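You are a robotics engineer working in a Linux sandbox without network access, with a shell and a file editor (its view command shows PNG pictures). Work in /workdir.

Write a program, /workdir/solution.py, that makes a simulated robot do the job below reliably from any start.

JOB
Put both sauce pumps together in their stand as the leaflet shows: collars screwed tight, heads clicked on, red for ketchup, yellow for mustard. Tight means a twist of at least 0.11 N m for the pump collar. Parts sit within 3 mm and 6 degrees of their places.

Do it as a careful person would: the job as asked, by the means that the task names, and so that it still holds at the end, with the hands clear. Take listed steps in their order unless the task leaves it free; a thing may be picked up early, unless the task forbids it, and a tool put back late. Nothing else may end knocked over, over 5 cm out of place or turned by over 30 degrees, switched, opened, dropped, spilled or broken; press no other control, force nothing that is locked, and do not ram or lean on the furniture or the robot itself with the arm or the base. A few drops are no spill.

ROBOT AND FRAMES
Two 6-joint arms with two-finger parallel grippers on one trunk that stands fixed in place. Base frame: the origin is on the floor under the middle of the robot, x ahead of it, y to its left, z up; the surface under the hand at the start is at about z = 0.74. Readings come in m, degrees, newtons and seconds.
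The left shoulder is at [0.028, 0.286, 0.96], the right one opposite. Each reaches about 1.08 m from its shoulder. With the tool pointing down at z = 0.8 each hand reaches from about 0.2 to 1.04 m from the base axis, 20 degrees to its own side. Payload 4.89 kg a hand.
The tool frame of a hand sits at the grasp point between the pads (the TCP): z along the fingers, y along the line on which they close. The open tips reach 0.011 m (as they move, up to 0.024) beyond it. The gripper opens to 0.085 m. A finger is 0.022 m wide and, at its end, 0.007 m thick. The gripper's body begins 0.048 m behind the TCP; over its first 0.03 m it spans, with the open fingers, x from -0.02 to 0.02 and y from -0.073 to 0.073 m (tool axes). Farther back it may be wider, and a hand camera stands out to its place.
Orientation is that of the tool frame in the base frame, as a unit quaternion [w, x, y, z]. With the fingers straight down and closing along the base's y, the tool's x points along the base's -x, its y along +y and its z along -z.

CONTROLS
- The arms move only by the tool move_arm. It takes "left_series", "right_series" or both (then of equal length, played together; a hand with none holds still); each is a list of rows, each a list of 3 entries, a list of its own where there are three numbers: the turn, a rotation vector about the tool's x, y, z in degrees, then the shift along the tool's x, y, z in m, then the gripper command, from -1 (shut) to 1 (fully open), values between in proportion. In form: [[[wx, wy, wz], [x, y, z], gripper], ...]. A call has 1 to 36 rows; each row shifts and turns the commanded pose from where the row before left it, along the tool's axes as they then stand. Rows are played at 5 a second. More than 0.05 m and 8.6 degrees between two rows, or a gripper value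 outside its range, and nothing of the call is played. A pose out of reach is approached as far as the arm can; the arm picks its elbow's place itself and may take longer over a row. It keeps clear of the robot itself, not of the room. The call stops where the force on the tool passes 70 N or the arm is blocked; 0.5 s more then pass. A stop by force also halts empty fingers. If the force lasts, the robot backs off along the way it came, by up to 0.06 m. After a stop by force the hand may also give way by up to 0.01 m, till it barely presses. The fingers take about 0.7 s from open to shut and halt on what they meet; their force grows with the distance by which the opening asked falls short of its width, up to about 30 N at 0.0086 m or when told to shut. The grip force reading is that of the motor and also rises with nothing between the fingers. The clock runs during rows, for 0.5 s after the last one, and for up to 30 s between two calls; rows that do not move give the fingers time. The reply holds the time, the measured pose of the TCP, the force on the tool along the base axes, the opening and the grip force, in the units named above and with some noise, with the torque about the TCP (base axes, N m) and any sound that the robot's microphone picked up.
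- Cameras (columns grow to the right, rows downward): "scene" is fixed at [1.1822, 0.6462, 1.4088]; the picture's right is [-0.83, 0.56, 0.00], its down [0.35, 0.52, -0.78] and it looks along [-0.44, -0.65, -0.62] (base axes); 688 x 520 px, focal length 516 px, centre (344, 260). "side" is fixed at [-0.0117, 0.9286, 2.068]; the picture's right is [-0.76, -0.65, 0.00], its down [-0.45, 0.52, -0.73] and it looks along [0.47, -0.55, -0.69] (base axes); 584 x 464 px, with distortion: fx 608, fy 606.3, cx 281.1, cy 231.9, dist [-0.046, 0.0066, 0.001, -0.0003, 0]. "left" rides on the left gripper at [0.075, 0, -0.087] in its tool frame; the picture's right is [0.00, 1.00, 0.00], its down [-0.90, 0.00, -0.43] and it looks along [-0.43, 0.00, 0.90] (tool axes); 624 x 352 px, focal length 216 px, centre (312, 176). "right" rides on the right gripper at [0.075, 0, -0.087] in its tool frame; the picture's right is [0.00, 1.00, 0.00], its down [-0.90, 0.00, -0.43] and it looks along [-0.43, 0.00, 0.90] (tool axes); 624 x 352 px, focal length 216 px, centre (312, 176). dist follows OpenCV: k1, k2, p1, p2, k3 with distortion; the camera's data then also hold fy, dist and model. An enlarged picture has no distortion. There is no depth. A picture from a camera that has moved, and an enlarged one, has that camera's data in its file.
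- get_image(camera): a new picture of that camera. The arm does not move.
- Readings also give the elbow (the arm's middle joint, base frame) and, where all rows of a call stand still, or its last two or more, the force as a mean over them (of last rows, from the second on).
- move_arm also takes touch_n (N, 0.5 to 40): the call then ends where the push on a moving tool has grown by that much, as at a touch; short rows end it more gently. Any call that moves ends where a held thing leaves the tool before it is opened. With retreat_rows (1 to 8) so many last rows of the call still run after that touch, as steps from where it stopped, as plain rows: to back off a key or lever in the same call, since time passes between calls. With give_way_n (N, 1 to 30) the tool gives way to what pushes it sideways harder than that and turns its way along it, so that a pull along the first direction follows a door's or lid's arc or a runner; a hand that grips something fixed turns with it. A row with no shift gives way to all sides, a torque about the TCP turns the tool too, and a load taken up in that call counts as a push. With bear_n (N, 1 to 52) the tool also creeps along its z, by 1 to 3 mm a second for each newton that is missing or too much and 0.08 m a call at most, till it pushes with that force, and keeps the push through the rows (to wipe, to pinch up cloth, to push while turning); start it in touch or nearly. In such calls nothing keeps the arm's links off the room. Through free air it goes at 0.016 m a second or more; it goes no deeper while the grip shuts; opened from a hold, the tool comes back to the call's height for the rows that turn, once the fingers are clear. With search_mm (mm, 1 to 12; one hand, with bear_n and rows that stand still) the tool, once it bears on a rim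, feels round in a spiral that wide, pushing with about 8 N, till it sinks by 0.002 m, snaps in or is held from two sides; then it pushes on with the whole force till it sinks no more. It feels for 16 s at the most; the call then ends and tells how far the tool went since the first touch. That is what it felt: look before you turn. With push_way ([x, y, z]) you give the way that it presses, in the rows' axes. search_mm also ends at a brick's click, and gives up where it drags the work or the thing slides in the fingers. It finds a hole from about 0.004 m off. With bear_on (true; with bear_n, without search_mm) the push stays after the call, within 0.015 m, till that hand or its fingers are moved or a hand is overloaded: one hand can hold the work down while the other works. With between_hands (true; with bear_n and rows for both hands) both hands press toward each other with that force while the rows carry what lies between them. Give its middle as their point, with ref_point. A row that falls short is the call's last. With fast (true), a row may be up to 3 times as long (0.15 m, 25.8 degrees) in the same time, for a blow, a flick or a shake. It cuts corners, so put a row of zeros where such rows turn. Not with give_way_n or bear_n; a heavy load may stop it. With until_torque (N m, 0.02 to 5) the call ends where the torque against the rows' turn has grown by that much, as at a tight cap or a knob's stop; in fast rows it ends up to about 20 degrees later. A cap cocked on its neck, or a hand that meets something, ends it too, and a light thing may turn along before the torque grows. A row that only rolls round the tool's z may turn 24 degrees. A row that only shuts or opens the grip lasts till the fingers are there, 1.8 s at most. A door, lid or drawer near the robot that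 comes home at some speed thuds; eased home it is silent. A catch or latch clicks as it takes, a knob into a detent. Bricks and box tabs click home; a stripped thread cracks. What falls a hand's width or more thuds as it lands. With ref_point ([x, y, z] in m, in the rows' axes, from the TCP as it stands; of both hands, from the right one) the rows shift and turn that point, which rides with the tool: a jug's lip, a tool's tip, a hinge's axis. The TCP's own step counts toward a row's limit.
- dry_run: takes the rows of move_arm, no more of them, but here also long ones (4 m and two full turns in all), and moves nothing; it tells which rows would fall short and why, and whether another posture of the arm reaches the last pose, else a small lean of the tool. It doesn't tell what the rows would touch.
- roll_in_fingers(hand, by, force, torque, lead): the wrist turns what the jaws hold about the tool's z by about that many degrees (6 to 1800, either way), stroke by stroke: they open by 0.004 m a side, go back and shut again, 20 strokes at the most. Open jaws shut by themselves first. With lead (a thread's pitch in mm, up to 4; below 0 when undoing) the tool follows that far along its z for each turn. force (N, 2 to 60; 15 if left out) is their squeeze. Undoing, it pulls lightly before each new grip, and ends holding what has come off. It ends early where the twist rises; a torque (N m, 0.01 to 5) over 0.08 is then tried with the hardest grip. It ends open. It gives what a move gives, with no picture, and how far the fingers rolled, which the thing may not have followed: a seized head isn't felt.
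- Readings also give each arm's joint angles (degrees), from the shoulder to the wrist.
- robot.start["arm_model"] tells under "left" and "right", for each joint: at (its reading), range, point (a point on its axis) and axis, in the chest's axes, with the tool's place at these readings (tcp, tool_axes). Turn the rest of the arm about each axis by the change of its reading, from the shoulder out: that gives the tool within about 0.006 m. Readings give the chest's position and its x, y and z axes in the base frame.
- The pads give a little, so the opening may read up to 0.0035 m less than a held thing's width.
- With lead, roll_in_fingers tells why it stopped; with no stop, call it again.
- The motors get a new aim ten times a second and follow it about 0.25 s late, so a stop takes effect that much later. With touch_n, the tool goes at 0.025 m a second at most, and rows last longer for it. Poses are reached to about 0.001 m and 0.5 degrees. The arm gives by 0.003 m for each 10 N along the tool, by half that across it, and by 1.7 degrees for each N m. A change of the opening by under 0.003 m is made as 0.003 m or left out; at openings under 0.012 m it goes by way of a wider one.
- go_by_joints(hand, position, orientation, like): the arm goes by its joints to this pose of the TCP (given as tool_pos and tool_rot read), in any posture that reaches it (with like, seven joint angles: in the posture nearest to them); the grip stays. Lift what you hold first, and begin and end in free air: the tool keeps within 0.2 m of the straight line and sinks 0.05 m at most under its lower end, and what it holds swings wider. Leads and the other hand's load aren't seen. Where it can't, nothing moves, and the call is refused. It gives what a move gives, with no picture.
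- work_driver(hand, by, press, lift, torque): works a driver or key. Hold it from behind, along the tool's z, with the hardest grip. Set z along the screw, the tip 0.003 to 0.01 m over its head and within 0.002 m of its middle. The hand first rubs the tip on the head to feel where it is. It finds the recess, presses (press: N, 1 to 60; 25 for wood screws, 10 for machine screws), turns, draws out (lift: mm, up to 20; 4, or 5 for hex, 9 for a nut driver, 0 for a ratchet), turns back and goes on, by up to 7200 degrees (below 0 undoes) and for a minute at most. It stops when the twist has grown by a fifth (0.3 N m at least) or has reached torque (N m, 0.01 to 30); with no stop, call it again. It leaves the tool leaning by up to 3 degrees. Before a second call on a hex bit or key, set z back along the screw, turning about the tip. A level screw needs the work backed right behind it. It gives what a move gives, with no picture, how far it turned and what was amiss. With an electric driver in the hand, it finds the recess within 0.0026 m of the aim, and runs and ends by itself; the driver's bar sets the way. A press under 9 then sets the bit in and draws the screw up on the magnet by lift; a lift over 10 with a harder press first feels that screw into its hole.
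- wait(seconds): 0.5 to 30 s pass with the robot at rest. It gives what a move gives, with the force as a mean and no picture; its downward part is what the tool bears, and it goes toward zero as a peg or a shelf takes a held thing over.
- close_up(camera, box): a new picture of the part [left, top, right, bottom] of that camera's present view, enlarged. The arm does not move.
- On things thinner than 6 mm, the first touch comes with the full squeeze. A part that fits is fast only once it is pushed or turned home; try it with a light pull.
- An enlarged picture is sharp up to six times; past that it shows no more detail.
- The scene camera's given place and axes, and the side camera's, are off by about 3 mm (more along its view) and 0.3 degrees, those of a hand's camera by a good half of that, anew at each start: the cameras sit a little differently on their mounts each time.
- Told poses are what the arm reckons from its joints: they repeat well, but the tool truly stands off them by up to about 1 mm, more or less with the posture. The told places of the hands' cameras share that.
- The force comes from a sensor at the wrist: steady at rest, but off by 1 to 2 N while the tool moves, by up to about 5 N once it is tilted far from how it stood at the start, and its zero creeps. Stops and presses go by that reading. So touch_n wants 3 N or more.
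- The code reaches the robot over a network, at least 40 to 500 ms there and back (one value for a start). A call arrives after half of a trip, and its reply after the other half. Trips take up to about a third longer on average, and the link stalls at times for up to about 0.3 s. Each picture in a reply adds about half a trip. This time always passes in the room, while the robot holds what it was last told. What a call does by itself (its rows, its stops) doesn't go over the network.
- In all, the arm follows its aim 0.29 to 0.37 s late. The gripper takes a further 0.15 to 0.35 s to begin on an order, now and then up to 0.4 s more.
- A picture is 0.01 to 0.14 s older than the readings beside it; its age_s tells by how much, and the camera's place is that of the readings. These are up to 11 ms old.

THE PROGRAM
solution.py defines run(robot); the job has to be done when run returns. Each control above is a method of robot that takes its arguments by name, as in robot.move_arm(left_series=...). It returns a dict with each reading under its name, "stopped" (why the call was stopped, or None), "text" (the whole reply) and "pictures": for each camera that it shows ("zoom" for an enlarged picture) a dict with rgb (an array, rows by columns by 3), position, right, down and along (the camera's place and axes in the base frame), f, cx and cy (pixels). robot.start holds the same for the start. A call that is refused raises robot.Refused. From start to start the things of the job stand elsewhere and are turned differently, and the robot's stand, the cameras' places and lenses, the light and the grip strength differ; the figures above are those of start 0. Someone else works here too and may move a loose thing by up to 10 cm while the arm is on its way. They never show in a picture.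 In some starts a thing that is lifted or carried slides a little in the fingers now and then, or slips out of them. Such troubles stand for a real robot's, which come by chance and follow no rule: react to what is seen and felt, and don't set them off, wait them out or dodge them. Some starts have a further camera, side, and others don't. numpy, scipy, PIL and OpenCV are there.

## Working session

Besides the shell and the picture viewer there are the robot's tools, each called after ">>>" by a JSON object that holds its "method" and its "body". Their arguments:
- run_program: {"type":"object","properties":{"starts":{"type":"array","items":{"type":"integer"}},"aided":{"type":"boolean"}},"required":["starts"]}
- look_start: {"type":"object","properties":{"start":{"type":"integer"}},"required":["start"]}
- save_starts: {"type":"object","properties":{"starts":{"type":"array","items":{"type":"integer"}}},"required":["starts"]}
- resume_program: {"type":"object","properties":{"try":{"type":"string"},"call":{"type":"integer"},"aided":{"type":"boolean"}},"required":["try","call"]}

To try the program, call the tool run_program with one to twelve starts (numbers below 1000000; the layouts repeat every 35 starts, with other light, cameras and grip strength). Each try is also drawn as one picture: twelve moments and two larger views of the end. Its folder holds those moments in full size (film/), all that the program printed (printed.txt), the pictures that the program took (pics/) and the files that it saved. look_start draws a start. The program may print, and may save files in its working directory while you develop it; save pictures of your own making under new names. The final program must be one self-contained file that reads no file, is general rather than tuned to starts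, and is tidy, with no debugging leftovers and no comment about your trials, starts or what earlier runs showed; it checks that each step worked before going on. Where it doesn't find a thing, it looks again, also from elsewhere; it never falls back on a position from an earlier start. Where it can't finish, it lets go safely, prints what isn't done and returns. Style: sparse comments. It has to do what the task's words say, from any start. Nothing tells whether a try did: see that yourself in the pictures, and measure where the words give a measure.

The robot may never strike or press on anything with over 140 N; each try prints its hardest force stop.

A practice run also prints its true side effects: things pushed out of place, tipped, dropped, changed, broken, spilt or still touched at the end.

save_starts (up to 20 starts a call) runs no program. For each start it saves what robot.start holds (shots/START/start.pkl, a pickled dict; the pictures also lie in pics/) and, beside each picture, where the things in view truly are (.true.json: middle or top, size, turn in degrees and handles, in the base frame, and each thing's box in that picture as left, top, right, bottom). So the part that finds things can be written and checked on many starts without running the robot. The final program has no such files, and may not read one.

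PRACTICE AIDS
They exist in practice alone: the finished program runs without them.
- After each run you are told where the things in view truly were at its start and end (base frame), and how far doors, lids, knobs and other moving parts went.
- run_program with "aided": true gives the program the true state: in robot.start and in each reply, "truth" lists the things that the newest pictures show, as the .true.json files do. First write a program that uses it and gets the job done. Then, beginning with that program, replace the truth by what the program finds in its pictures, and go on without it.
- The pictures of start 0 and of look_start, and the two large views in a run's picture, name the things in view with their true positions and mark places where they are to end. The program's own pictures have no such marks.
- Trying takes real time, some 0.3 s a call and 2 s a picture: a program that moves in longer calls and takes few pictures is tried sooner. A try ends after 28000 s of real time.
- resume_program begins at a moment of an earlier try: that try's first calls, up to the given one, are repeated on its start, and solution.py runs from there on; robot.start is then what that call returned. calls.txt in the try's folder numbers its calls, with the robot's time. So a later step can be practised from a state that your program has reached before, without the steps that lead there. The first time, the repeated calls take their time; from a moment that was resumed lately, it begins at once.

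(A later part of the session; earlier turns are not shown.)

View /tmp/m.png

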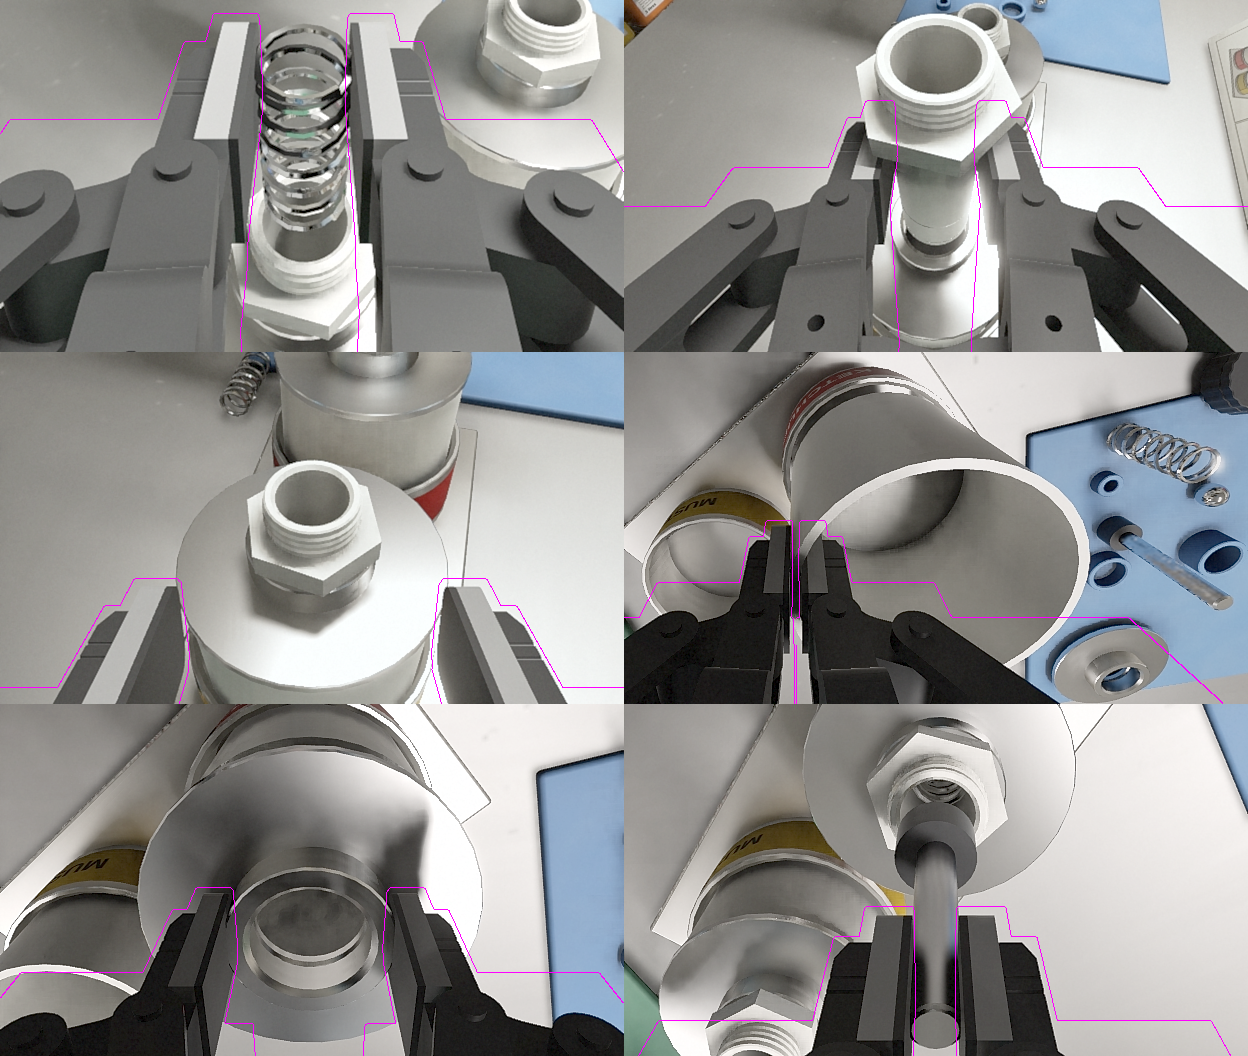

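```bash
cd /workdir; wc -l src/*.py dev/*.py; cat src/a_head.py src/b_arm.py src/c_shapes.py
```

```text
   106 src/a_head.py
    55 src/b_arm.py
   228 src/c_shapes.py
   166 src/d_see.py
   204 src/e_find.py
   386 src/f_plan.py
   148 src/g_rig.py
   387 src/h_job.py
    83 dev/base0.py
    10 dev/build.py
    75 dev/collect1.py
    94 dev/debug.py
    17 dev/e1.py
    28 dev/e2.py
    42 dev/e3.py
    30 dev/e3h.py
    16 dev/e4.py
    15 dev/e5.py
    21 dev/e6.py
    27 dev/e7.py
    32 dev/e8.py
    43 dev/e9.py
    12 dev/mont.py
    82 dev/off.py
    12 dev/ov.py
    14 dev/rect.py
     8 dev/sheet.py
     7 dev/sidev.py
    11 dev/t10.py
    14 dev/t11.py
    26 dev/t7.py
     6 dev/t9.py
    37 dev/tplan.py
  2442 total
"""Assembles two sauce pumps in their stand, using the hand cameras and the wrist force sensors."""
from functools import lru_cache

import cv2
import numpy as np
from scipy.spatial.transform import Rotation

MM = 0.001
TABLE = 0.74
OPEN = 0.085
EX, EY, UP = np.eye(3)
SIDE = {'left': 1, 'right': -1}
OTHER = {'left': 'right', 'right': 'left'}


class Trouble(Exception):
    pass


# ---------------------------------------------------------------- poses

def unit(v):
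    v = np.asarray(v, float)
    return v / np.maximum(np.linalg.norm(v, axis=-1, keepdims=True), 1e-12)


def dot(a, b):
    return np.sum(a * b, axis=-1)


def heading(degrees):
    a = np.radians(degrees)
    return np.stack([np.cos(a), np.sin(a), np.zeros_like(a)], -1)


def bearing(v):
    return np.degrees(np.arctan2(v[..., 1], v[..., 0]))


def wrap(degrees, period=360):
    return (degrees + period / 2) % period - period / 2


def angle(a, b):
    return np.degrees(np.arccos(np.clip(dot(unit(a), unit(b)), -1, 1)))


def pose(position=(0, 0, 0), turn=(0, 0, 0)):
    """A 4x4 pose from a position and a rotation vector in degrees."""
    T = np.eye(4)
    T[:3, :3] = Rotation.from_rotvec(turn, degrees=True).as_matrix()
    T[:3, 3] = position
    return T


def frame(position, z, x):
    """The pose whose z axis is z and whose x axis comes nearest to x."""
    position, z, x = np.broadcast_arrays(position, unit(z), x)
    x = unit(x - z * dot(z, x)[..., None])
    T = np.zeros(z.shape[:-1] + (4, 4))
    T[..., :3, :], T[..., 3, 3] = np.stack([x, np.cross(z, x), z, position], -1), 1
    return T


def spin(degrees):
    return frame(np.zeros(3), UP, heading(np.asarray(degrees, float)))


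def inverse(T):
    return np.linalg.inv(T)


def apply(T, points):
    return points @ np.swapaxes(T[..., :3, :3], -1, -2) + T[..., None, :3, 3]


def at(T, x=0.0, y=0.0, z=0.0):
    return T[..., :3, :] @ np.array([x, y, z, 1.0])


def shifted(T, shift):
    T = T.copy()
    T[..., :3, 3] += shift
    return T


def turned(T, point, turn):
    """T turned about a point by a rotation vector, both in the base frame."""
    return pose(point, turn) @ shifted(T, -np.asarray(point))


def turn_between(A, B):
    return Rotation.from_matrix(A[:3, :3].T @ B[:3, :3]).as_rotvec(degrees=True)


def close(A, B, shift, turn):
    return np.linalg.norm(A[:3, 3] - B[:3, 3]) < shift and np.linalg.norm(turn_between(A, B)) < turn


def line(A, B, step=0.04, turn=8.0):
    """Poses on the straight way from A to B, without A."""
    shift, rotvec = B[:3, 3] - A[:3, 3], turn_between(A, B)
    n = int(max(1, np.ceil(np.linalg.norm(shift) / step), np.ceil(np.linalg.norm(rotvec) / turn)))
    return [shifted(A @ pose(turn=rotvec * k / n), shift * k / n) for k in range(1, n + 1)]


# ---------------------------------------------------------------- the arms

UPPER_ARM, FOREARM, ARM_OFFSET, WRIST, HAND = 0.425, 0.3922, 0.1337, 0.1, 0.242
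JOINT_LOW = np.array([-120, -60, 14, -55, 12, -170])
JOINT_HIGH = np.array([120, 100, 150, 262, 168, 170])


def shoulder(hand):
    return np.array([0.06, 0.42 * SIDE[hand], 0.96])


def joints_for(hand, T):
    """Joint angles for tool poses, and by how many degrees they stay within the safe range."""
    side, x, z = SIDE[hand], T[..., :3, 0], T[..., :3, 2]
    wrist = T[..., :3, 3] - HAND * z - shoulder(hand)
    radius = np.hypot(wrist[..., 0], wrist[..., 1])
    pan = bearing(wrist) + side * np.degrees(np.arcsin(np.minimum(ARM_OFFSET / radius, 1)))
    out, across = heading(pan), heading(pan + 90)
    link = unit(np.cross(z, across))
    far, high = dot(wrist - WRIST * link, out), (wrist - WRIST * link)[..., 2]
    bend = (far ** 2 + high ** 2 - UPPER_ARM ** 2 - FOREARM ** 2) / (2 * UPPER_ARM * FOREARM)
    elbow = np.arccos(np.clip(bend, -1, 1))
    lift = np.arctan2(far, high) - np.arctan2(FOREARM * np.sin(elbow), UPPER_ARM + FOREARM * np.cos(elbow))
    pitch = np.arctan2(link[..., 2], dot(link, out))
    swing = np.pi / 2 + side * np.arcsin(np.clip(dot(z, across), -1, 1))
    roll = side * np.arctan2(dot(np.cross(link, x), z), -dot(link, x))
    q = np.degrees(np.stack([-side * np.radians(pan), lift, elbow, lift + elbow + pitch, swing, roll], -1))
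    return q, np.minimum(q - JOINT_LOW, JOINT_HIGH - q).min(-1)


def arm_at(hand, q):
    """Tool poses for joint angles, and the corners of the arm from the shoulder to the gripper."""
    side = SIDE[hand]
    out, across = heading(-side * q[..., 0]), heading(90 - side * q[..., 0])
    _, lift, elbow, wrist, swing, roll = np.moveaxis(np.radians(q)[..., None], -2, 0)
    pitch, swing, roll = wrist - lift - elbow, side * (swing - np.pi / 2), side * roll
    first = shoulder(hand) + UPPER_ARM * (np.sin(lift) * out + np.cos(lift) * UP)
    second = first + FOREARM * (np.sin(lift + elbow) * out + np.cos(lift + elbow) * UP)
    third = second - side * ARM_OFFSET * across
    link = np.cos(pitch) * out + np.sin(pitch) * UP
    z = np.cos(swing) * np.cross(across, link) + np.sin(swing) * across
    x = -np.cos(roll) * link + np.sin(roll) * np.cross(z, link)
    fourth = third + WRIST * link
    T = np.zeros(q.shape[:-1] + (4, 4))
    T[..., :3, :] = np.stack([x, np.cross(z, x), z, fourth + HAND * z], -1)
    T[..., 3, 3] = 1
    corners = [shoulder(hand) + 0 * z, first, second, third, fourth, fourth + 0.1 * z]
    return T, np.stack(corners, -2)


def fingertip(gap):
    """How far the fingers reach beyond the TCP at this opening."""
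    return -0.0329 + np.sqrt(0.0572 ** 2 - (gap / 2 - 0.0054) ** 2)


# ---------------------------------------------------------------- shapes (given in mm)

class Tube:
    def __init__(self, inner, outer, z0, z1, T=np.eye(4)):
        self.inner, self.outer, self.half = inner * MM, outer * MM, (z1 - z0) * MM / 2
        self.T = T @ pose((0, 0, (z0 + z1) * MM / 2))
        self.reach = np.hypot(self.outer, self.half)

    def distance(self, p):
        r = np.hypot(p[..., 0], p[..., 1])
        a = np.maximum(r - self.outer, self.inner - r) if self.inner else r - self.outer
        b = np.abs(p[..., 2]) - self.half
        return np.hypot(np.maximum(a, 0), np.maximum(b, 0)) + np.minimum(np.maximum(a, b), 0)

    def blocks(self, p, way, slack):
        ends = (np.array([[-1], [1]]) * (self.half - slack) - p[:, 2]) / (way[:, 2] + 1e-12)
        t0, t1 = np.maximum(ends.min(0), 0), np.minimum(ends.max(0), 1)
        nearest = -dot(p[:, :2], way[:, :2]) / (dot(way[:, :2], way[:, :2]) + 1e-12)
        t = np.stack([t0, t1, np.clip(nearest, t0, t1)])
        r = np.hypot(p[:, 0] + t * way[:, 0], p[:, 1] + t * way[:, 1])
        hollow = self.inner + slack if self.inner else 0
        return (t0 < t1) & (r.min(0) < self.outer - slack) & (r.max(0) > hollow)

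    def skin(self, step):
        heights = np.linspace(-self.half, self.half, int(np.ceil(2 * self.half / step)) + 1)
        return apply(self.T, np.vstack([around(self.outer, z, int(6 * self.outer / step) + 6) for z in heights]))


class Ball:
    def __init__(self, radius):
        self.reach = radius

    def distance(self, p):
        return np.linalg.norm(p, axis=-1) - self.reach


class Box:
    def __init__(self, x, y, z, T=np.eye(4)):
        low, high = np.sort(np.array([x, y, z]) * MM).T
        self.half = (high - low) / 2
        self.T = T @ pose((low + high) / 2)
        self.reach = np.linalg.norm(self.half)

    def distance(self, p):
        q = np.abs(p) - self.half
        return np.linalg.norm(np.maximum(q, 0), axis=-1) + np.minimum(q.max(-1), 0)

    def blocks(self, p, way, slack):
        ends = (np.array([-1, 1])[:, None, None] * (self.half - slack) - p) / (way + 1e-12)
        return np.maximum(ends.min(0).max(1), 0) < np.minimum(ends.max(0).min(1), 1)

    def skin(self, step):
        axes = [np.linspace(-h, h, int(np.ceil(2 * h / step)) + 1) for h in self.half]
        p = np.stack(np.meshgrid(*axes), -1).reshape(-1, 3)
        return apply(self.T, p[self.distance(p) > -1e-9])


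# An edge sample is a row: point, tangent, radius, weight. With a radius it stands for the outline of a
# round body about that point, which depends on where the camera is.

def edges(points, tangents, radius=0.0, weight=1.0):
    out = np.zeros((len(points), 8))
    out[:, :3], out[:, 3:6], out[:, 6], out[:, 7] = points * MM, unit(tangents), radius * MM, weight
    return out


def outline(points, tangents, radius, weight=1.0):
    return np.vstack([edges(points, tangents, radius * side, weight) for side in (1, -1)])


def circle(r, z, weight=1.0, x=0.0, y=0.0):
    n = int(np.clip(2.5 * r, 20, 64))
    a = np.arange(n) * 360 / n
    return edges(r * heading(a) + (x, y, z), heading(a + 90), 0, weight * r * 2.5 / n)


def stroke(a, b, radius=0.0, weight=1.0, step=2.5):
    a, b = np.array(a, float), np.array(b, float)
    n = max(2, int(np.linalg.norm(b - a) / step))
    points = a + (b - a) * (np.arange(n)[:, None] + 0.5) / n
    if np.any(radius):
        return outline(points, b - a, np.linspace(*np.broadcast_to(radius, 2), n), weight)
    return edges(points, b - a, 0, weight)


def wall(radius, z0, z1, weight=1.0):
    return stroke((0, 0, z0), (0, 0, z1), radius, weight)


def polygon(corners, weight=1.0, step=2.5):
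    return np.vstack([stroke(a, b, 0, weight, step) for a, b in zip(corners, np.roll(corners, 1, 0))])


def rectangle(x, y, z, weight=1.0, step=8.0):
    return polygon(np.array([(x, y, z), (-x, y, z), (-x, -y, z), (x, -y, z)]), weight, step)


def hexagon(z):
    return 22.5 * heading(30 + 60 * np.arange(6)) + (0, 0, z)


def coil():
    turns = np.linspace(0, 8, 153)
    points = 9.15 * heading(360 * turns) + np.outer(np.interp(turns, (0, 0.9, 7.1, 8), (0.8, 2, 48, 49.2)), UP)
    return outline(points, np.gradient(points, axis=0), 0.85, 0.5)


def sphere(r):
    k = np.arange(24)
    z = (k + 0.5) / 24
    return outline(np.tile((0.0, 0.0, r), (24, 1)), np.sqrt(1 - z * z)[:, None] * heading(137.5 * k) + np.outer(z, UP), r)


class Shape:
    """Solids, edges, and patches of surface: (the looks that a patch may have, the share expected, its points)."""

    def __init__(self, solids, lines, height, *patches):
        self.solids, self.edges, self.height = solids, np.vstack(lines), height * MM
        self.patches = [(looks.split(), share, np.vstack(points) * MM) for looks, share, *points in patches]


def around(r, z, n=8, x=0):
    return r * heading(np.arange(n) * 360 / n) + (x, 0, z)


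def board(side):
    rings = [(-20.5, -69.5, 11.5, 14.7, 16), (-20.5, 0.5, 12, 15.3, 23), (-20.5, 75.5, 16, 19.3, 26), (-95.5, -74.5, 4.5, 8, 15)]
    solids = [Tube(inner, outer, 8, top, pose((x * MM, side * y * MM, 0))) for x, y, inner, outer, top in rings]
    rims = [circle(r, top, 1, x, side * y) for x, y, inner, outer, top in rings for r in (inner, outer)]
    return Shape([Box((-139.5, 139.5), (-121.5, 121.5), (0, 8)), *solids], [rectangle(139.5, 121.5, 8, 2), *rims], 8,
                 ('blue green', 0.5, around(100, 8, 12)))


def leaflet():
    page = frame((0, 0, 0), (-np.sqrt(3), 0, 1), -EY)
    lines = [((-w, h, 0), (w, h, 0)) for w, h in ((211, 1), (201, 9), (201, 97))]
    lines += [((x, 9, 0), (x, 97, 0)) for x in (-211, -201, -101.5, 49.5, 201, 211)]
    lines = [stroke(*apply(page, np.array(ends)), step=8) for ends in lines]
    lines.append(polygon(apply(page, np.array([(59.5, 12, 0), (193.5, 12, 0), (193.5, 80, 0), (59.5, 80, 0)])), 2, 8))
    lines += [polygon(apply(page, around(26, 0, 12, x) + 46 * EY), 1, 7) for x in (93.5, 158.5)]
    spots = [(colour, 0.4, apply(page, around(4, 0, 4, x) + 46 * EY)) for colour, x in (('red', 93.5), ('yellow', 158.5))]
    return Shape([Box((-215, 215), (0, 310), (-100, 0), page)], lines, 0, *spots)


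SPOUT = frame((0, 0, 14.5 * MM), EX, UP)
WELLS = {'red': -60, 'yellow': 60}
SHAPES = {
    'jar': Shape([Tube(40.5, 44, 0, 85), Tube(0, 44, 0, 3)],
                 [circle(44, 85), circle(40.5, 85), circle(44, 1, 0.5), circle(40.5, 3, 0.3), wall(44, 2, 84, 0.7)], 85),
    'cover': Shape([Tube(14.8, 40, 0, 6), Tube(14.8, 46, 6, 10), Tube(14.8, 21.5, 10, 22)],
                   [circle(45.85, 10), circle(45.9, 6.4, 0.5), circle(21.4, 22), circle(21.5, 10.4, 0.7),
                    circle(16.5, 22), wall(21.45, 11, 21, 0.5)], 22),
    'barrel': Shape([Tube(0, 14.3, 0, 85), Tube(11, 14.3, 94, 106),
                     *(Box((-19.5, 19.5), (-11.25, 11.25), (85, 94), spin(way)) for way in (0, 60, 120))],
                    [circle(14, 106), circle(12.25, 106), circle(14.3, 1, 0.7), circle(14.3, 24, 0.3), wall(14.3, 2, 84, 0.8),
                     wall(14.5, 95, 105, 0.5), polygon(hexagon(94)), polygon(hexagon(85), 0.7),
                     *(stroke(a, b, 0, 0.7) for a, b in zip(hexagon(85), hexagon(94)))], 106),
    'ball': Shape([Tube(0, 7, 2, 14)], [sphere(8), circle(5.8, 11, 2)], 16, ('glitter', 1, around(5, 8), around(2, 8, 3))),
    'spring': Shape([Tube(8.4, 10, 0, 50)], [coil()], 50, ('glitter', 1, *(around(7, z, 4) for z in range(1, 50, 6)))),
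    'plunger': Shape([Tube(0, 10.5, 0, 14), Tube(0, 5, 14, 78)],
                     [circle(10.5, 14), circle(10.5, 0.5), wall(10.5, 1, 13), wall(5, 15, 77), circle(5, 78, 1.5)], 78,
                     ('dark', 0.4, around(10.5, 7), around(8, 14))),
    'collar': Shape([Tube(5.7, 19.5, 0, 17)], [circle(19.6, 17), circle(19.6, 0), wall(19.8, 1, 16), circle(7.2, 17)], 17,
                    ('dark', 0.4, around(13, 17), around(19.5, 8))),
    'head': Shape([Tube(0, 15, 0, 14), Tube(0, 16.9, 14, 22), Tube(0, 4.25, 15, 44, SPOUT)],
                  [outline(around(15.4, 20.5, 40), heading(np.arange(40) * 9 + 90), 1.5),
                   circle(15, 0), wall(15, 1, 10), wall((15, 16.9), 10, 20),
                   stroke((17, 0, 14.5), (34, 0, 14.5), 4.25, 1.5), stroke((35, 0, 14), (43, 0, 8.5), 4.25, 1.5)], 22,
                  ('red yellow', 0.5, around(10, 22), around(15, 6), [(x, 0, 18.7) for x in (22, 27, 32)])),
    'stand': Shape([Box((-122, 122), (-64, 64), (0, 8)),
                    *(Tube(inner, 49.4, 8, top, pose((x * MM, 0, 0))) for x in WELLS.values() for inner, top in ((45.3, 47.7), (47.3, 50)))],
                   [rectangle(121.4, 63.3, 7.7, 1.5), *(stroke((x, 0, 15), (x, 0, 43), 49.5) for x in WELLS.values()),
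                    *(circle(r, z, 1, x) for x in WELLS.values() for r, z in ((45.3, 47.7), (47.3, 50), (48.9, 50), (49.5, 44.3), (49.5, 14.1)))], 50,
                   *((colour, 0.1, around(49.9, 26, 24, x), around(49.9, 33, 24, x)) for colour, x in WELLS.items())),
    'left board': board(1), 'right board': board(-1), 'leaflet': leaflet(),
}


def gripper_boxes(gap):
    tip, half = fingertip(gap) / MM, gap / MM / 2
    boxes = []
    for s in (1, -1):
        boxes += [Box((-11, 11), (s * half, s * (half + 7.5)), (tip - 38, tip - 2)),
                  Box((-9, 9), (s * half, s * (half + 7.5)), (tip - 2, tip)),
                  Box((-7, 7), (s * (half + 7.5), s * (half + 13)), (tip - 40, tip - 6)),
                  Box((-14, 14), (s * half, s * (half + 32)), (tip - 56, tip - 38))]
    wide = max(half + 33, 66)
    return boxes + [Box((-20, 20), (-wide, wide), (-100, tip - 56)), Box((-38, 38), (-38, 38), (-145, -98)),
                    Box((-56, -20), (-18, 18), (-127, -82)), Box((20, 101), (-22, 22), (-125, -84))]


def finger_boxes(gap):
    """What the hand's own camera sees of the gripper."""
    boxes, tip, half = gripper_boxes(gap), fingertip(gap) / MM, gap / MM / 2
    links = [Box((-20, 20), (s * min(half - 1, 9), s * max(half + 33, 66)), (-100, tip - 56)) for s in (1, -1)]
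    return boxes[:8] + links + [Box((-20, 20), (-20, 20), (-100, -70))]


class Thing:
    def __init__(self, kind, T, colour=None, shape=None):
        self.kind, self.T, self.colour = kind, T, colour
        self.shape = shape or SHAPES[kind]
        self.score = 0.0

    @property
    def axis(self):
        return self.T[:3, 2]

    @property
    def middle(self):
        return at(self.T, z=self.shape.height / 2)

    def solids(self):
        return [(self.T @ s.T, s) for s in self.shape.solids]


def pads(gap):
    """The outline of the finger pads as the hand's own camera sees it."""
    tip, lines = fingertip(gap) / MM, []
    for side in (1, -1):
        inner, outer = side * gap / MM / 2, side * (gap / MM / 2 + 6.4)
        lines += [stroke((9.9, inner, tip - 0.9), (9.9, outer, tip - 0.9), weight=2, step=0.7),
                  stroke((7, inner, tip), (-7, inner, tip), step=1),
                  stroke((-11, inner, tip - 4), (-11, inner, tip - 30), step=1),
                  stroke((11, outer, tip - 4), (11, outer, tip - 12), step=1)]
    return Shape([], lines, 0)
```

```bash
cd /workdir; cat src/d_see.py src/e_find.py
```

```text
# ---------------------------------------------------------------- seeing

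MOUNT = frame((0.075, 0, -0.087), (-0.4314, 0, 0.9021), EY)


class View:
    """A hand camera's picture, with the camera's pose, the tool's pose and the picture's gradient tensor."""

    def __init__(self, picture, mount_error, gap):
        self.rgb = np.asarray(picture['rgb'], np.float32)
        camera = self.camera(picture)
        self.eye, self.axes, self.tool = at(camera, *mount_error), camera[:3, :3].T, camera @ inverse(MOUNT)
        self.hand = [(self.tool @ box.T, box) for box in finger_boxes(gap)]
        self.f, self.centre = picture['f'], np.array([picture['cx'], picture['cy']]) - 0.5
        self.size = np.array(self.rgb.shape[1::-1])
        smooth = cv2.GaussianBlur(self.rgb, (0, 0), 0.8)
        gx, gy = (cv2.Scharr(smooth, -1, dx, 1 - dx) / 32 for dx in (1, 0))
        self.tensor = np.dstack([(gx * gx).mean(2), (gx * gy).mean(2), (gy * gy).mean(2)])
        self.noise = 1.5 + 2.5 * np.sqrt(np.percentile(self.tensor[..., 0] + self.tensor[..., 2], 40))

    @staticmethod
    def camera(picture):
        return frame(picture['position'], picture['along'], np.array(picture['right']))

    def project(self, points):
        local = (points - self.eye) @ self.axes.T
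        depth = np.maximum(local[..., 2], 1e-6)
        return self.centre + self.f * local[..., :2] / depth[..., None], depth

    def shows(self, uv, margin=2):
        return np.all((uv > margin) & (uv < self.size - 1 - margin), -1)

    def hidden(self, points, solids, slack):
        return blocked(points, self.eye, solids, slack)


def blocked(points, eye, solids, slack):
    out = np.zeros(len(points), bool)
    if len(points):
        middle = points.mean(0)
        spread, way = np.linalg.norm(points - middle, axis=1).max(), eye - middle
        for T, solid in solids:
            off = T[:3, 3] - middle
            if np.linalg.norm(off - way * np.clip(off @ way / (way @ way), 0, 1)) < spread + solid.reach:
                out |= solid.blocks((points - T[:3, 3]) @ T[:3, :3], (eye - points) @ T[:3, :3], slack)
    return out


def sample(image, uv):
    uv = np.asarray(uv, np.float32)
    return cv2.remap(image, uv[..., 0], uv[..., 1], cv2.INTER_LINEAR, borderMode=cv2.BORDER_REPLICATE)


def contour(thing, view, others=(), stride=1):
    """The visible edge samples of a thing: points, pixels, picture normals, pixels per metre and weights."""
    rows = thing.shape.edges[::stride]
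    points, tangents, radius = apply(thing.T, rows[:, :3]), rows[:, 3:6] @ thing.T[:3, :3].T, rows[:, 6:7]
    ray = view.eye - points
    square = ray - tangents * dot(ray, tangents)[:, None]
    lean = np.abs(radius) / np.maximum(np.linalg.norm(square, axis=1, keepdims=True), 1e-9)
    points = points + radius * np.sqrt(np.maximum(1 - lean ** 2, 0)) * unit(np.cross(tangents, ray))
    points = points + np.abs(radius) * np.minimum(lean, 1) * unit(square)
    uv, depth = view.project(points)
    facing = np.linalg.norm(np.cross(tangents, unit(ray)), axis=1)
    keep = view.shows(uv) & (lean[:, 0] < 0.9) & (facing > 0.15)
    if thing.kind not in ('spring', 'ball'):
        keep[keep] = ~view.hidden(points[keep], thing.solids(), 0.0007)
    keep[keep] = ~view.hidden(points[keep], others, 0.0003)
    keep[keep] = ~view.hidden(points[keep], view.hand, -0.0008)
    points, uv, depth = points[keep], uv[keep], depth[keep]
    across = np.cross(points - view.eye, tangents[keep])
    across /= np.linalg.norm(across @ view.axes[:2].T, axis=1, keepdims=True) + 1e-12
    return points, uv, across @ view.axes[:2].T, across * (view.f / depth)[:, None], rows[keep, 7] * facing[keep]


class Evidence:
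    """The picture edges near a thing's outline in some views, as a function of a small move of the thing."""
    PEAKS = 5

    def __init__(self, thing, views, others, span, stride=1):
        self.middle = thing.middle
        parts = [self.gather(thing, view, others, span, stride) for view in views]
        parts = [p for p in parts if p] or [(np.zeros((1, 6)), *np.zeros((2, 1, self.PEAKS)), np.zeros(1))]
        self.slope, self.where, self.strength, self.weight = (np.concatenate(p).astype(np.float32) for p in zip(*parts))
        self.seen = self.weight.sum() * stride / thing.shape.edges[:, 7].sum()

    def gather(self, thing, view, others, span, stride):
        if not view.shows(view.project(self.middle)[0], -0.1 * view.f / np.linalg.norm(self.middle - view.eye)):
            return None
        points, uv, normal, gain, weight = contour(thing, view, others, stride)
        if len(points) < 3:
            return None
        n = int(span * np.linalg.norm(gain, axis=1).mean()) + 4
        steps = np.arange(-n, n + 1)
        t = sample(view.tensor, uv[:, None] + steps[:, None] * normal[:, None])
        nx, ny = normal.T[..., None]
        energy = np.maximum(t[..., 0] * nx * nx + 2 * t[..., 1] * nx * ny + t[..., 2] * ny * ny, 0)
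        aligned = (energy / (t[..., 0] + t[..., 2] + 1e-6)) ** 4
        size = np.sqrt(energy)
        a, b, c = size[:, :-2], size[:, 1:-1], size[:, 2:]
        nearby = cv2.dilate(size.astype(np.float32), np.ones((1, 7)))
        strength = (aligned * energy / (energy + view.noise ** 2 + 0.1 * nearby ** 2))[:, 1:-1] * ((b >= a) & (b > c))
        where = steps[1:-1] + np.clip(0.5 * (a - c) / (a - 2 * b + c - 1e-9), -0.5, 0.5)
        best = np.argsort(-strength, 1)[:, :self.PEAKS]
        slope = np.hstack([gain, np.cross(points - self.middle, gain) * np.pi / 180])
        return slope, np.take_along_axis(where, best, 1), np.take_along_axis(strength, best, 1), weight

    def tolerance(self, blur):
        return np.hypot(0.7, blur * np.linalg.norm(self.slope[:, :3], axis=1))[:, None]

    def scores(self, moves, blur):
        off = (self.where - (moves.astype(np.float32) @ self.slope.T)[..., None]) / self.tolerance(blur)
        return (self.strength * np.exp(-0.5 * off * off)).max(-1) @ self.weight / (self.weight.sum() + 1e-9)

    def climb(self, move, blur, centre, spread):
        """One reweighted least squares step, with a normal prior on the move."""
        tolerance = self.tolerance(blur)
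        pull = self.strength * np.exp(-0.5 * ((self.where - (self.slope @ move)[:, None]) / tolerance) ** 2)
        mass = (pull ** 2).sum(1) + 1e-9
        aim = (pull ** 2 * self.where).sum(1) / mass
        weight = 0.1 * self.weight * pull.max(1) / tolerance[:, 0] ** 2
        A = self.slope @ spread
        step = np.linalg.solve(A.T @ (A * weight[:, None]) + np.eye(A.shape[1]), A.T @ (weight * (aim - self.slope @ centre)))
        return centre + spread @ step


def freedom(shift, turn, axes=np.eye(3)):
    """How far a pose may be off, as a matrix: metres along and degrees about some axes."""
    out = np.zeros((6, 6))
    out[:3, :3], out[3:, 3:] = axes * np.asarray(shift), axes * np.asarray(turn)
    return out


def fit(thing, views, spread, others=(), tries=200, stride=1, rounds=3):
    """Moves the thing to where its edges agree best with the pictures, and scores it there."""
    rng = np.random.default_rng(0)
    size = np.linalg.norm(thing.shape.edges[:, :3] - (0, 0, thing.shape.height / 2), axis=1).mean()
    span = np.linalg.norm(spread[:3], axis=1).max() + 0.5 * size * np.radians(np.linalg.norm(spread[3:], axis=1).max())
    centre = np.zeros(6)
    for k in range(rounds):
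        seen = Evidence(thing, views, others, 2 * span, stride)
        blur = max(0.25 * span, 0.0001)
        starts = [np.zeros(6)]
        if tries and k == 0:
            moves = rng.normal(size=(tries, 6)) * rng.uniform(0.3, 1.2, (tries, 1)) @ spread.T
            starts += list(moves[np.argsort(-seen.scores(moves, blur))[:4]])
        for i, move in enumerate(starts):
            for b in np.geomspace(blur, 0.0001, 7):
                move = seen.climb(move, b, centre, spread)
            starts[i] = move
        move = starts[np.argmax(seen.scores(np.array(starts), 0.0002))]
        thing.T = shifted(turned(thing.T, seen.middle, move[3:]), move[:3])
        centre, span = centre - move, min(span, 0.002)
    thing.score, thing.seen = float(seen.scores(move[None], 0.0003)[0]), seen.seen
    return thing


def mount_error(picture, gap):
    """Where the camera sits off its told place, in its own axes, from the look of the open fingers."""
    view = View(picture, np.zeros(3), gap)
    view.hand = []
    fingers = Thing('pads', view.tool, shape=pads(gap))
    fit(fingers, [view], freedom((0.0015, 0.0015, 0.004), 0, view.axes.T), tries=1500)
    return view.axes @ (view.tool - fingers.T)[:3, 3], fingers.score


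# ---------------------------------------------------------------- finding things on the table

def rests(tilt, step=360, spins=(0,), first=0, last=360):
    """Orientations with the axis at a tilt, for all ways round."""
    return [spin(way) @ pose(turn=EY * tilt) @ spin(own) for way in range(first, last, step) for own in spins]


BOARD_TOP = TABLE + 0.008
RESTS = {
    'left board': [rests(0, 3)], 'right board': [rests(0, 3)], 'stand': [rests(0, 3, last=180), rests(0, 3, first=180)],
    'leaflet': [rests(0, 1, first=way, last=way + 90) for way in range(-45, 315, 90)],
    'jar': [rests(0), rests(9, 36)],
    'cover': [rests(0), rests(6, 45)],
    'barrel': [rests(0, 15, last=60), rests(86, 5, (0, 30), last=180), rests(86, 5, (0, 30), first=180)],
    'ball': [rests(0)],
    'spring': [rests(0, 90), rests(90, 10, (0, 90, 180, 270), last=180)],
    'plunger': [rests(0), rests(95, 6), rests(86, 6)],
    'collar': [rests(0), rests(18, 45)],
    'head': [rests(0, 15), rests(22, 60, range(0, 360, 24)), rests(82, 12, (-74, 74))],
}
FLAT = ('left board', 'right board', 'stand', 'leaflet')


def lowest(thing):
    rows = thing.shape.edges
    upward = (rows[:, 3:6] @ thing.T[:3, :3].T)[:, 2]
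    return (apply(thing.T, rows[:, :3])[:, 2] - np.abs(rows[:, 6]) * np.sqrt(1 - np.minimum(upward ** 2, 1))).min()


def solids_of(things):
    return [solid for thing in things for solid in thing.solids()]


def distance(points, solids, limit=0.03):
    """Signed distance from points to the nearest solid; what is beyond the limit counts as the limit."""
    flat = points.reshape(-1, 3)
    out = np.full(len(flat), limit)
    low, high = flat.min(0), flat.max(0)
    for T, solid in solids:
        if np.linalg.norm(T[:3, 3] - np.clip(T[:3, 3], low, high)) < solid.reach + limit:
            local = (flat - T[:3, 3]) @ T[:3, :3]
            near = np.flatnonzero(np.einsum('ij,ij->i', local, local) < (solid.reach + limit) ** 2)
            out[near] = np.minimum(out[near], solid.distance(local[near]))
    return out.reshape(points.shape[:-1])


def looks(points, views, others):
    """Which part of some points on a surface shows red, yellow, blue, green or dark, or glitters as small steel does."""
    found = [np.zeros((1, 4))]
    for view in views:
        uv = view.project(points)[0]
        uv = uv[None, view.shows(uv) & ~view.hidden(points, others, 0.001) & ~view.hidden(points, view.hand, -0.001)]
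        if uv.size:
            energy = sample(view.tensor, uv)[0] @ (1, 0, 1)
            found.append(np.c_[cv2.cvtColor(sample(view.rgb, uv), cv2.COLOR_RGB2HSV)[0], energy / (energy + view.noise ** 2)])
    hue, saturation, value, busy = np.vstack(found).T
    vivid = saturation * value > 12 + 0.2 * value
    out = {name: np.mean(vivid & (np.abs(wrap(hue - middle)) < width))
           for name, middle, width in (('red', 357, 22), ('yellow', 48, 22), ('blue', 212, 28), ('green', 145, 32))}
    return {**out, 'dark': np.mean(~vivid & (value < 130)), 'glitter': (busy.mean() / 0.75) ** 2}


def judge(thing, views, others):
    """The edge score, lowered where the surface looks wrong or little of the thing was seen."""
    score = thing.score * thing.seen / (thing.seen + 0.15)
    for names, expected, points in thing.shape.patches:
        shiny = names == ['glitter']
        share = looks(apply(thing.T, points), views, others if shiny else others + thing.solids())
        thing.colour = max(names, key=share.get)
        score *= np.clip(share[thing.colour] / expected, 0.25, 2 if shiny else 1)
    return score


def leeway(thing):
    """How far a roughly known pose of a resting thing may be off."""
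    if thing.kind in FLAT:
        return freedom((0.003, 0.003, 0.0005), (0, 0, 2))
    return freedom((0.002, 0.002, 0.0007), (1, 1, 5)) if thing.axis[2] > 0.999 else freedom(0.002, 5)


def refit(thing, views, spread, others, slides, stride=1):
    """Long parts also match, less well, when slid or spun along themselves: tries those poses too."""
    steps = np.arange(-5, 6) if slides else np.zeros(1)
    if thing.kind == 'spring':
        moves = [(0.00185 * k, 90 * k) for k in steps] if slides else [(0, turn) for turn in range(0, 360, 45)]
    elif thing.kind in ('barrel', 'plunger'):
        moves = [(0.0025 * k, turn) for k in steps[::2] for turn in ((0, 20, 40) if thing.kind == 'barrel' else (0,))]
    else:
        return thing
    tries = [Thing(thing.kind, thing.T @ pose(UP * slide, UP * turn)) for slide, turn in [(0, 0)] + moves]
    thing.T = max(tries, key=lambda t: judge(fit(t, views, spread * 0.5, others, 0, stride, 1), views, others)).T
    return fit(thing, views, spread, others, 600)


class Search:
    """Casts the picture edges of all views onto level planes, where edges that lie in a plane add up."""
    CELL, RISE, PAD = 0.002, 0.004, 130

    def __init__(self, views, low, high):
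        self.views, self.low = views, np.array(low)
        self.cells = np.ceil((np.array(high) - low) / self.CELL).astype(int)
        self.rays = [self.edge_rays(view) for view in views]
        self.planes = {}
        above = {'rgb': np.zeros((400, 400, 3)), 'position': UP * 10, 'along': -UP, 'right': EX, 'f': 4000, 'cx': 200, 'cy': 200}
        self.above = View(above, np.zeros(3), 0.085)
        self.above.hand = []

    @staticmethod
    def edge_rays(view):
        xx, xy, yy = np.moveaxis(view.tensor, -1, 0)
        turn, energy = 0.5 * np.arctan2(2 * xy, xx - yy), np.hypot(2 * xy, xx - yy)
        normal = np.dstack([np.cos(turn), np.sin(turn)])
        uv = np.dstack(np.meshgrid(*map(np.arange, view.size))).astype(np.float32)
        strength = energy / (energy + view.noise ** 2 + 0.1 * cv2.dilate(energy, np.ones((7, 7))))
        keep = (energy >= sample(energy, uv + normal)) & (energy > sample(energy, uv - normal)) & (strength > 0.35)
        rays = np.c_[(uv[keep] - view.centre) / view.f, np.ones(keep.sum())] @ view.axes
        across = np.cross(rays, np.c_[-normal[keep][:, 1], normal[keep][:, 0]] @ view.axes[:2])
        rays = rays / -np.minimum(rays[:, 2:], -0.2)
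        weight = strength[keep] * np.exp(2j * np.arctan2(across[:, 1], across[:, 0])) / view.f
        keep = ~view.hidden(view.eye + rays * (view.eye[2] - TABLE), view.hand, -0.002)
        return rays[keep], weight[keep]

    def explain(self, thing):
        """Takes the edges of a known thing out of the search."""
        solids = thing.solids()[1 if 'board' in thing.kind or thing.kind == 'stand' else 0:]
        for i, (view, (rays, weight)) in enumerate(zip(self.views, self.rays)):
            keep = ~view.hidden(view.eye + rays * (view.eye[2] - TABLE), solids, -0.0012)
            self.rays[i] = rays[keep], weight[keep]
        self.planes = {}

    def plane(self, level):
        if level not in self.planes:
            size = self.cells + 2 * self.PAD
            field, cover = np.zeros(size.prod(), complex), np.zeros(size, np.float32)
            for view, (rays, weight) in zip(self.views, self.rays):
                drop = view.eye[2] - TABLE - level * self.RISE
                cell = np.rint(((view.eye + rays * drop)[:, :2] - self.low) / self.CELL).astype(int) + self.PAD
                keep = np.all((cell >= 0) & (cell < size), 1)
                np.add.at(field, cell[keep] @ (size[1], 1), weight[keep] * drop / self.CELL)
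                corners = np.c_[(np.array([(0, 0), (1, 0), (1, 1), (0, 1)]) * view.size - view.centre) / view.f, np.ones(4)] @ view.axes
                corners = ((view.eye + corners * drop / -np.minimum(corners[:, 2:], -0.2))[:, :2] - self.low) / self.CELL
                cover += cv2.fillConvexPoly(np.zeros(size, np.uint8), np.int32(corners[:, ::-1] + self.PAD), 1)
            field = cv2.GaussianBlur(np.float32(np.dstack([field.real, field.imag]).reshape(*size, 2)), (0, 0), 0.75)
            field *= (2 / (cover + 0.7))[..., None]
            field *= 100 / np.maximum(np.hypot(field[..., 0], field[..., 1]), 1)[..., None]
            turns = np.arange(8) * np.pi / 4
            self.planes[level] = [np.int8(field[..., 0] * np.cos(a) + field[..., 1] * np.sin(a)) for a in turns]
        return self.planes[level]

    def match(self, thing):
        """The coarse score of a thing, as it is posed over the origin, for every cell."""
        points, _, _, across, weight = contour(thing, self.above)
        cells = np.rint(points[:, :2] / self.CELL).astype(int) + self.PAD
        levels = np.rint((points[:, 2] - TABLE) / self.RISE).astype(int)
        turns = np.rint(bearing(across) / 22.5).astype(int) % 8
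        total = np.zeros(self.cells, np.int16)
        picks = np.searchsorted(np.cumsum(weight), (np.arange(64) + 0.5) / 64 * weight.sum())
        for k in picks:
            (i, j), (n, m) = cells[k], self.cells
            total += self.plane(levels[k])[turns[k]][i:i + n, j:j + m]
        return total

    def guesses(self, kind, count, boards):
        """The most likely poses of a kind of thing, for each way in which it may rest."""
        grid = self.low + self.CELL * np.moveaxis(np.indices(self.cells), 0, -1)
        off_board = np.full(self.cells, 1.0)
        for board in boards:
            local = (grid - board.T[:2, 3]) @ board.T[:2, :2]
            off_board = np.minimum(off_board, (np.abs(local) - board.shape.solids[0].half[:2]).max(-1))
        out = []
        for family in RESTS[kind]:
            best, which, poses = np.zeros(self.cells, np.int16), np.zeros(self.cells, np.int16), []
            slack = 0.004 if family[0][2, 2] > 0.999 else 0.03
            floors = [(TABLE, True)] if kind in FLAT else [(TABLE, off_board > -slack), (BOARD_TOP, off_board < slack)]
            for turn in family:
                thing = Thing(kind, turn)
                resting = shifted(turn, -thing.middle * (1, 1, 0) - UP * (0 if kind in FLAT else lowest(thing)))
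                for floor, allowed in floors:
                    poses.append(shifted(resting, UP * floor))
                    total = self.match(Thing(kind, poses[-1])) * allowed
                    which[total > best] = len(poses) - 1
                    np.maximum(best, total, out=best)
            peaks = np.argwhere((best == cv2.dilate(best, np.ones((7, 7)))) & (best > 500))
            for i, j in peaks[np.argsort(-best[tuple(peaks.T)])[:count]]:
                out.append(Thing(kind, shifted(poses[which[i, j]], (*grid[i, j], 0))))
        return out

    def find(self, kind, count, known, confirm):
        """Up to so many things of a kind that keep out of the known ones and of each other."""
        others, found = solids_of(known), []
        guesses = self.guesses(kind, count + (1 if kind in FLAT else 3), [t for t in known if 'board' in t.kind])
        guesses.sort(key=lambda t: -judge(fit(t, self.views, leeway(t), others, 100, 2, 2), self.views, others))
        for thing in guesses[:count + 3]:
            thing.score = judge(refit(thing, self.views, leeway(thing), others, thing.axis[2] < 0.7, 2), self.views, others)
        self.tried = guesses[:count + 3]
        for thing in sorted(guesses[:count + 3], key=lambda t: -t.score):
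            body = apply(thing.T, thing.shape.edges[:, :3])
            apart = all(np.linalg.norm(thing.middle - t.middle) > 0.016 for t in found)
            inside = np.mean(distance(body, others + solids_of(found)) < -0.002)
            if len(found) < count and thing.score > 0.15 and apart and inside < 0.1 and confirm(thing):
                found.append(thing)
        for thing in found:
            self.explain(thing)
        return found
```

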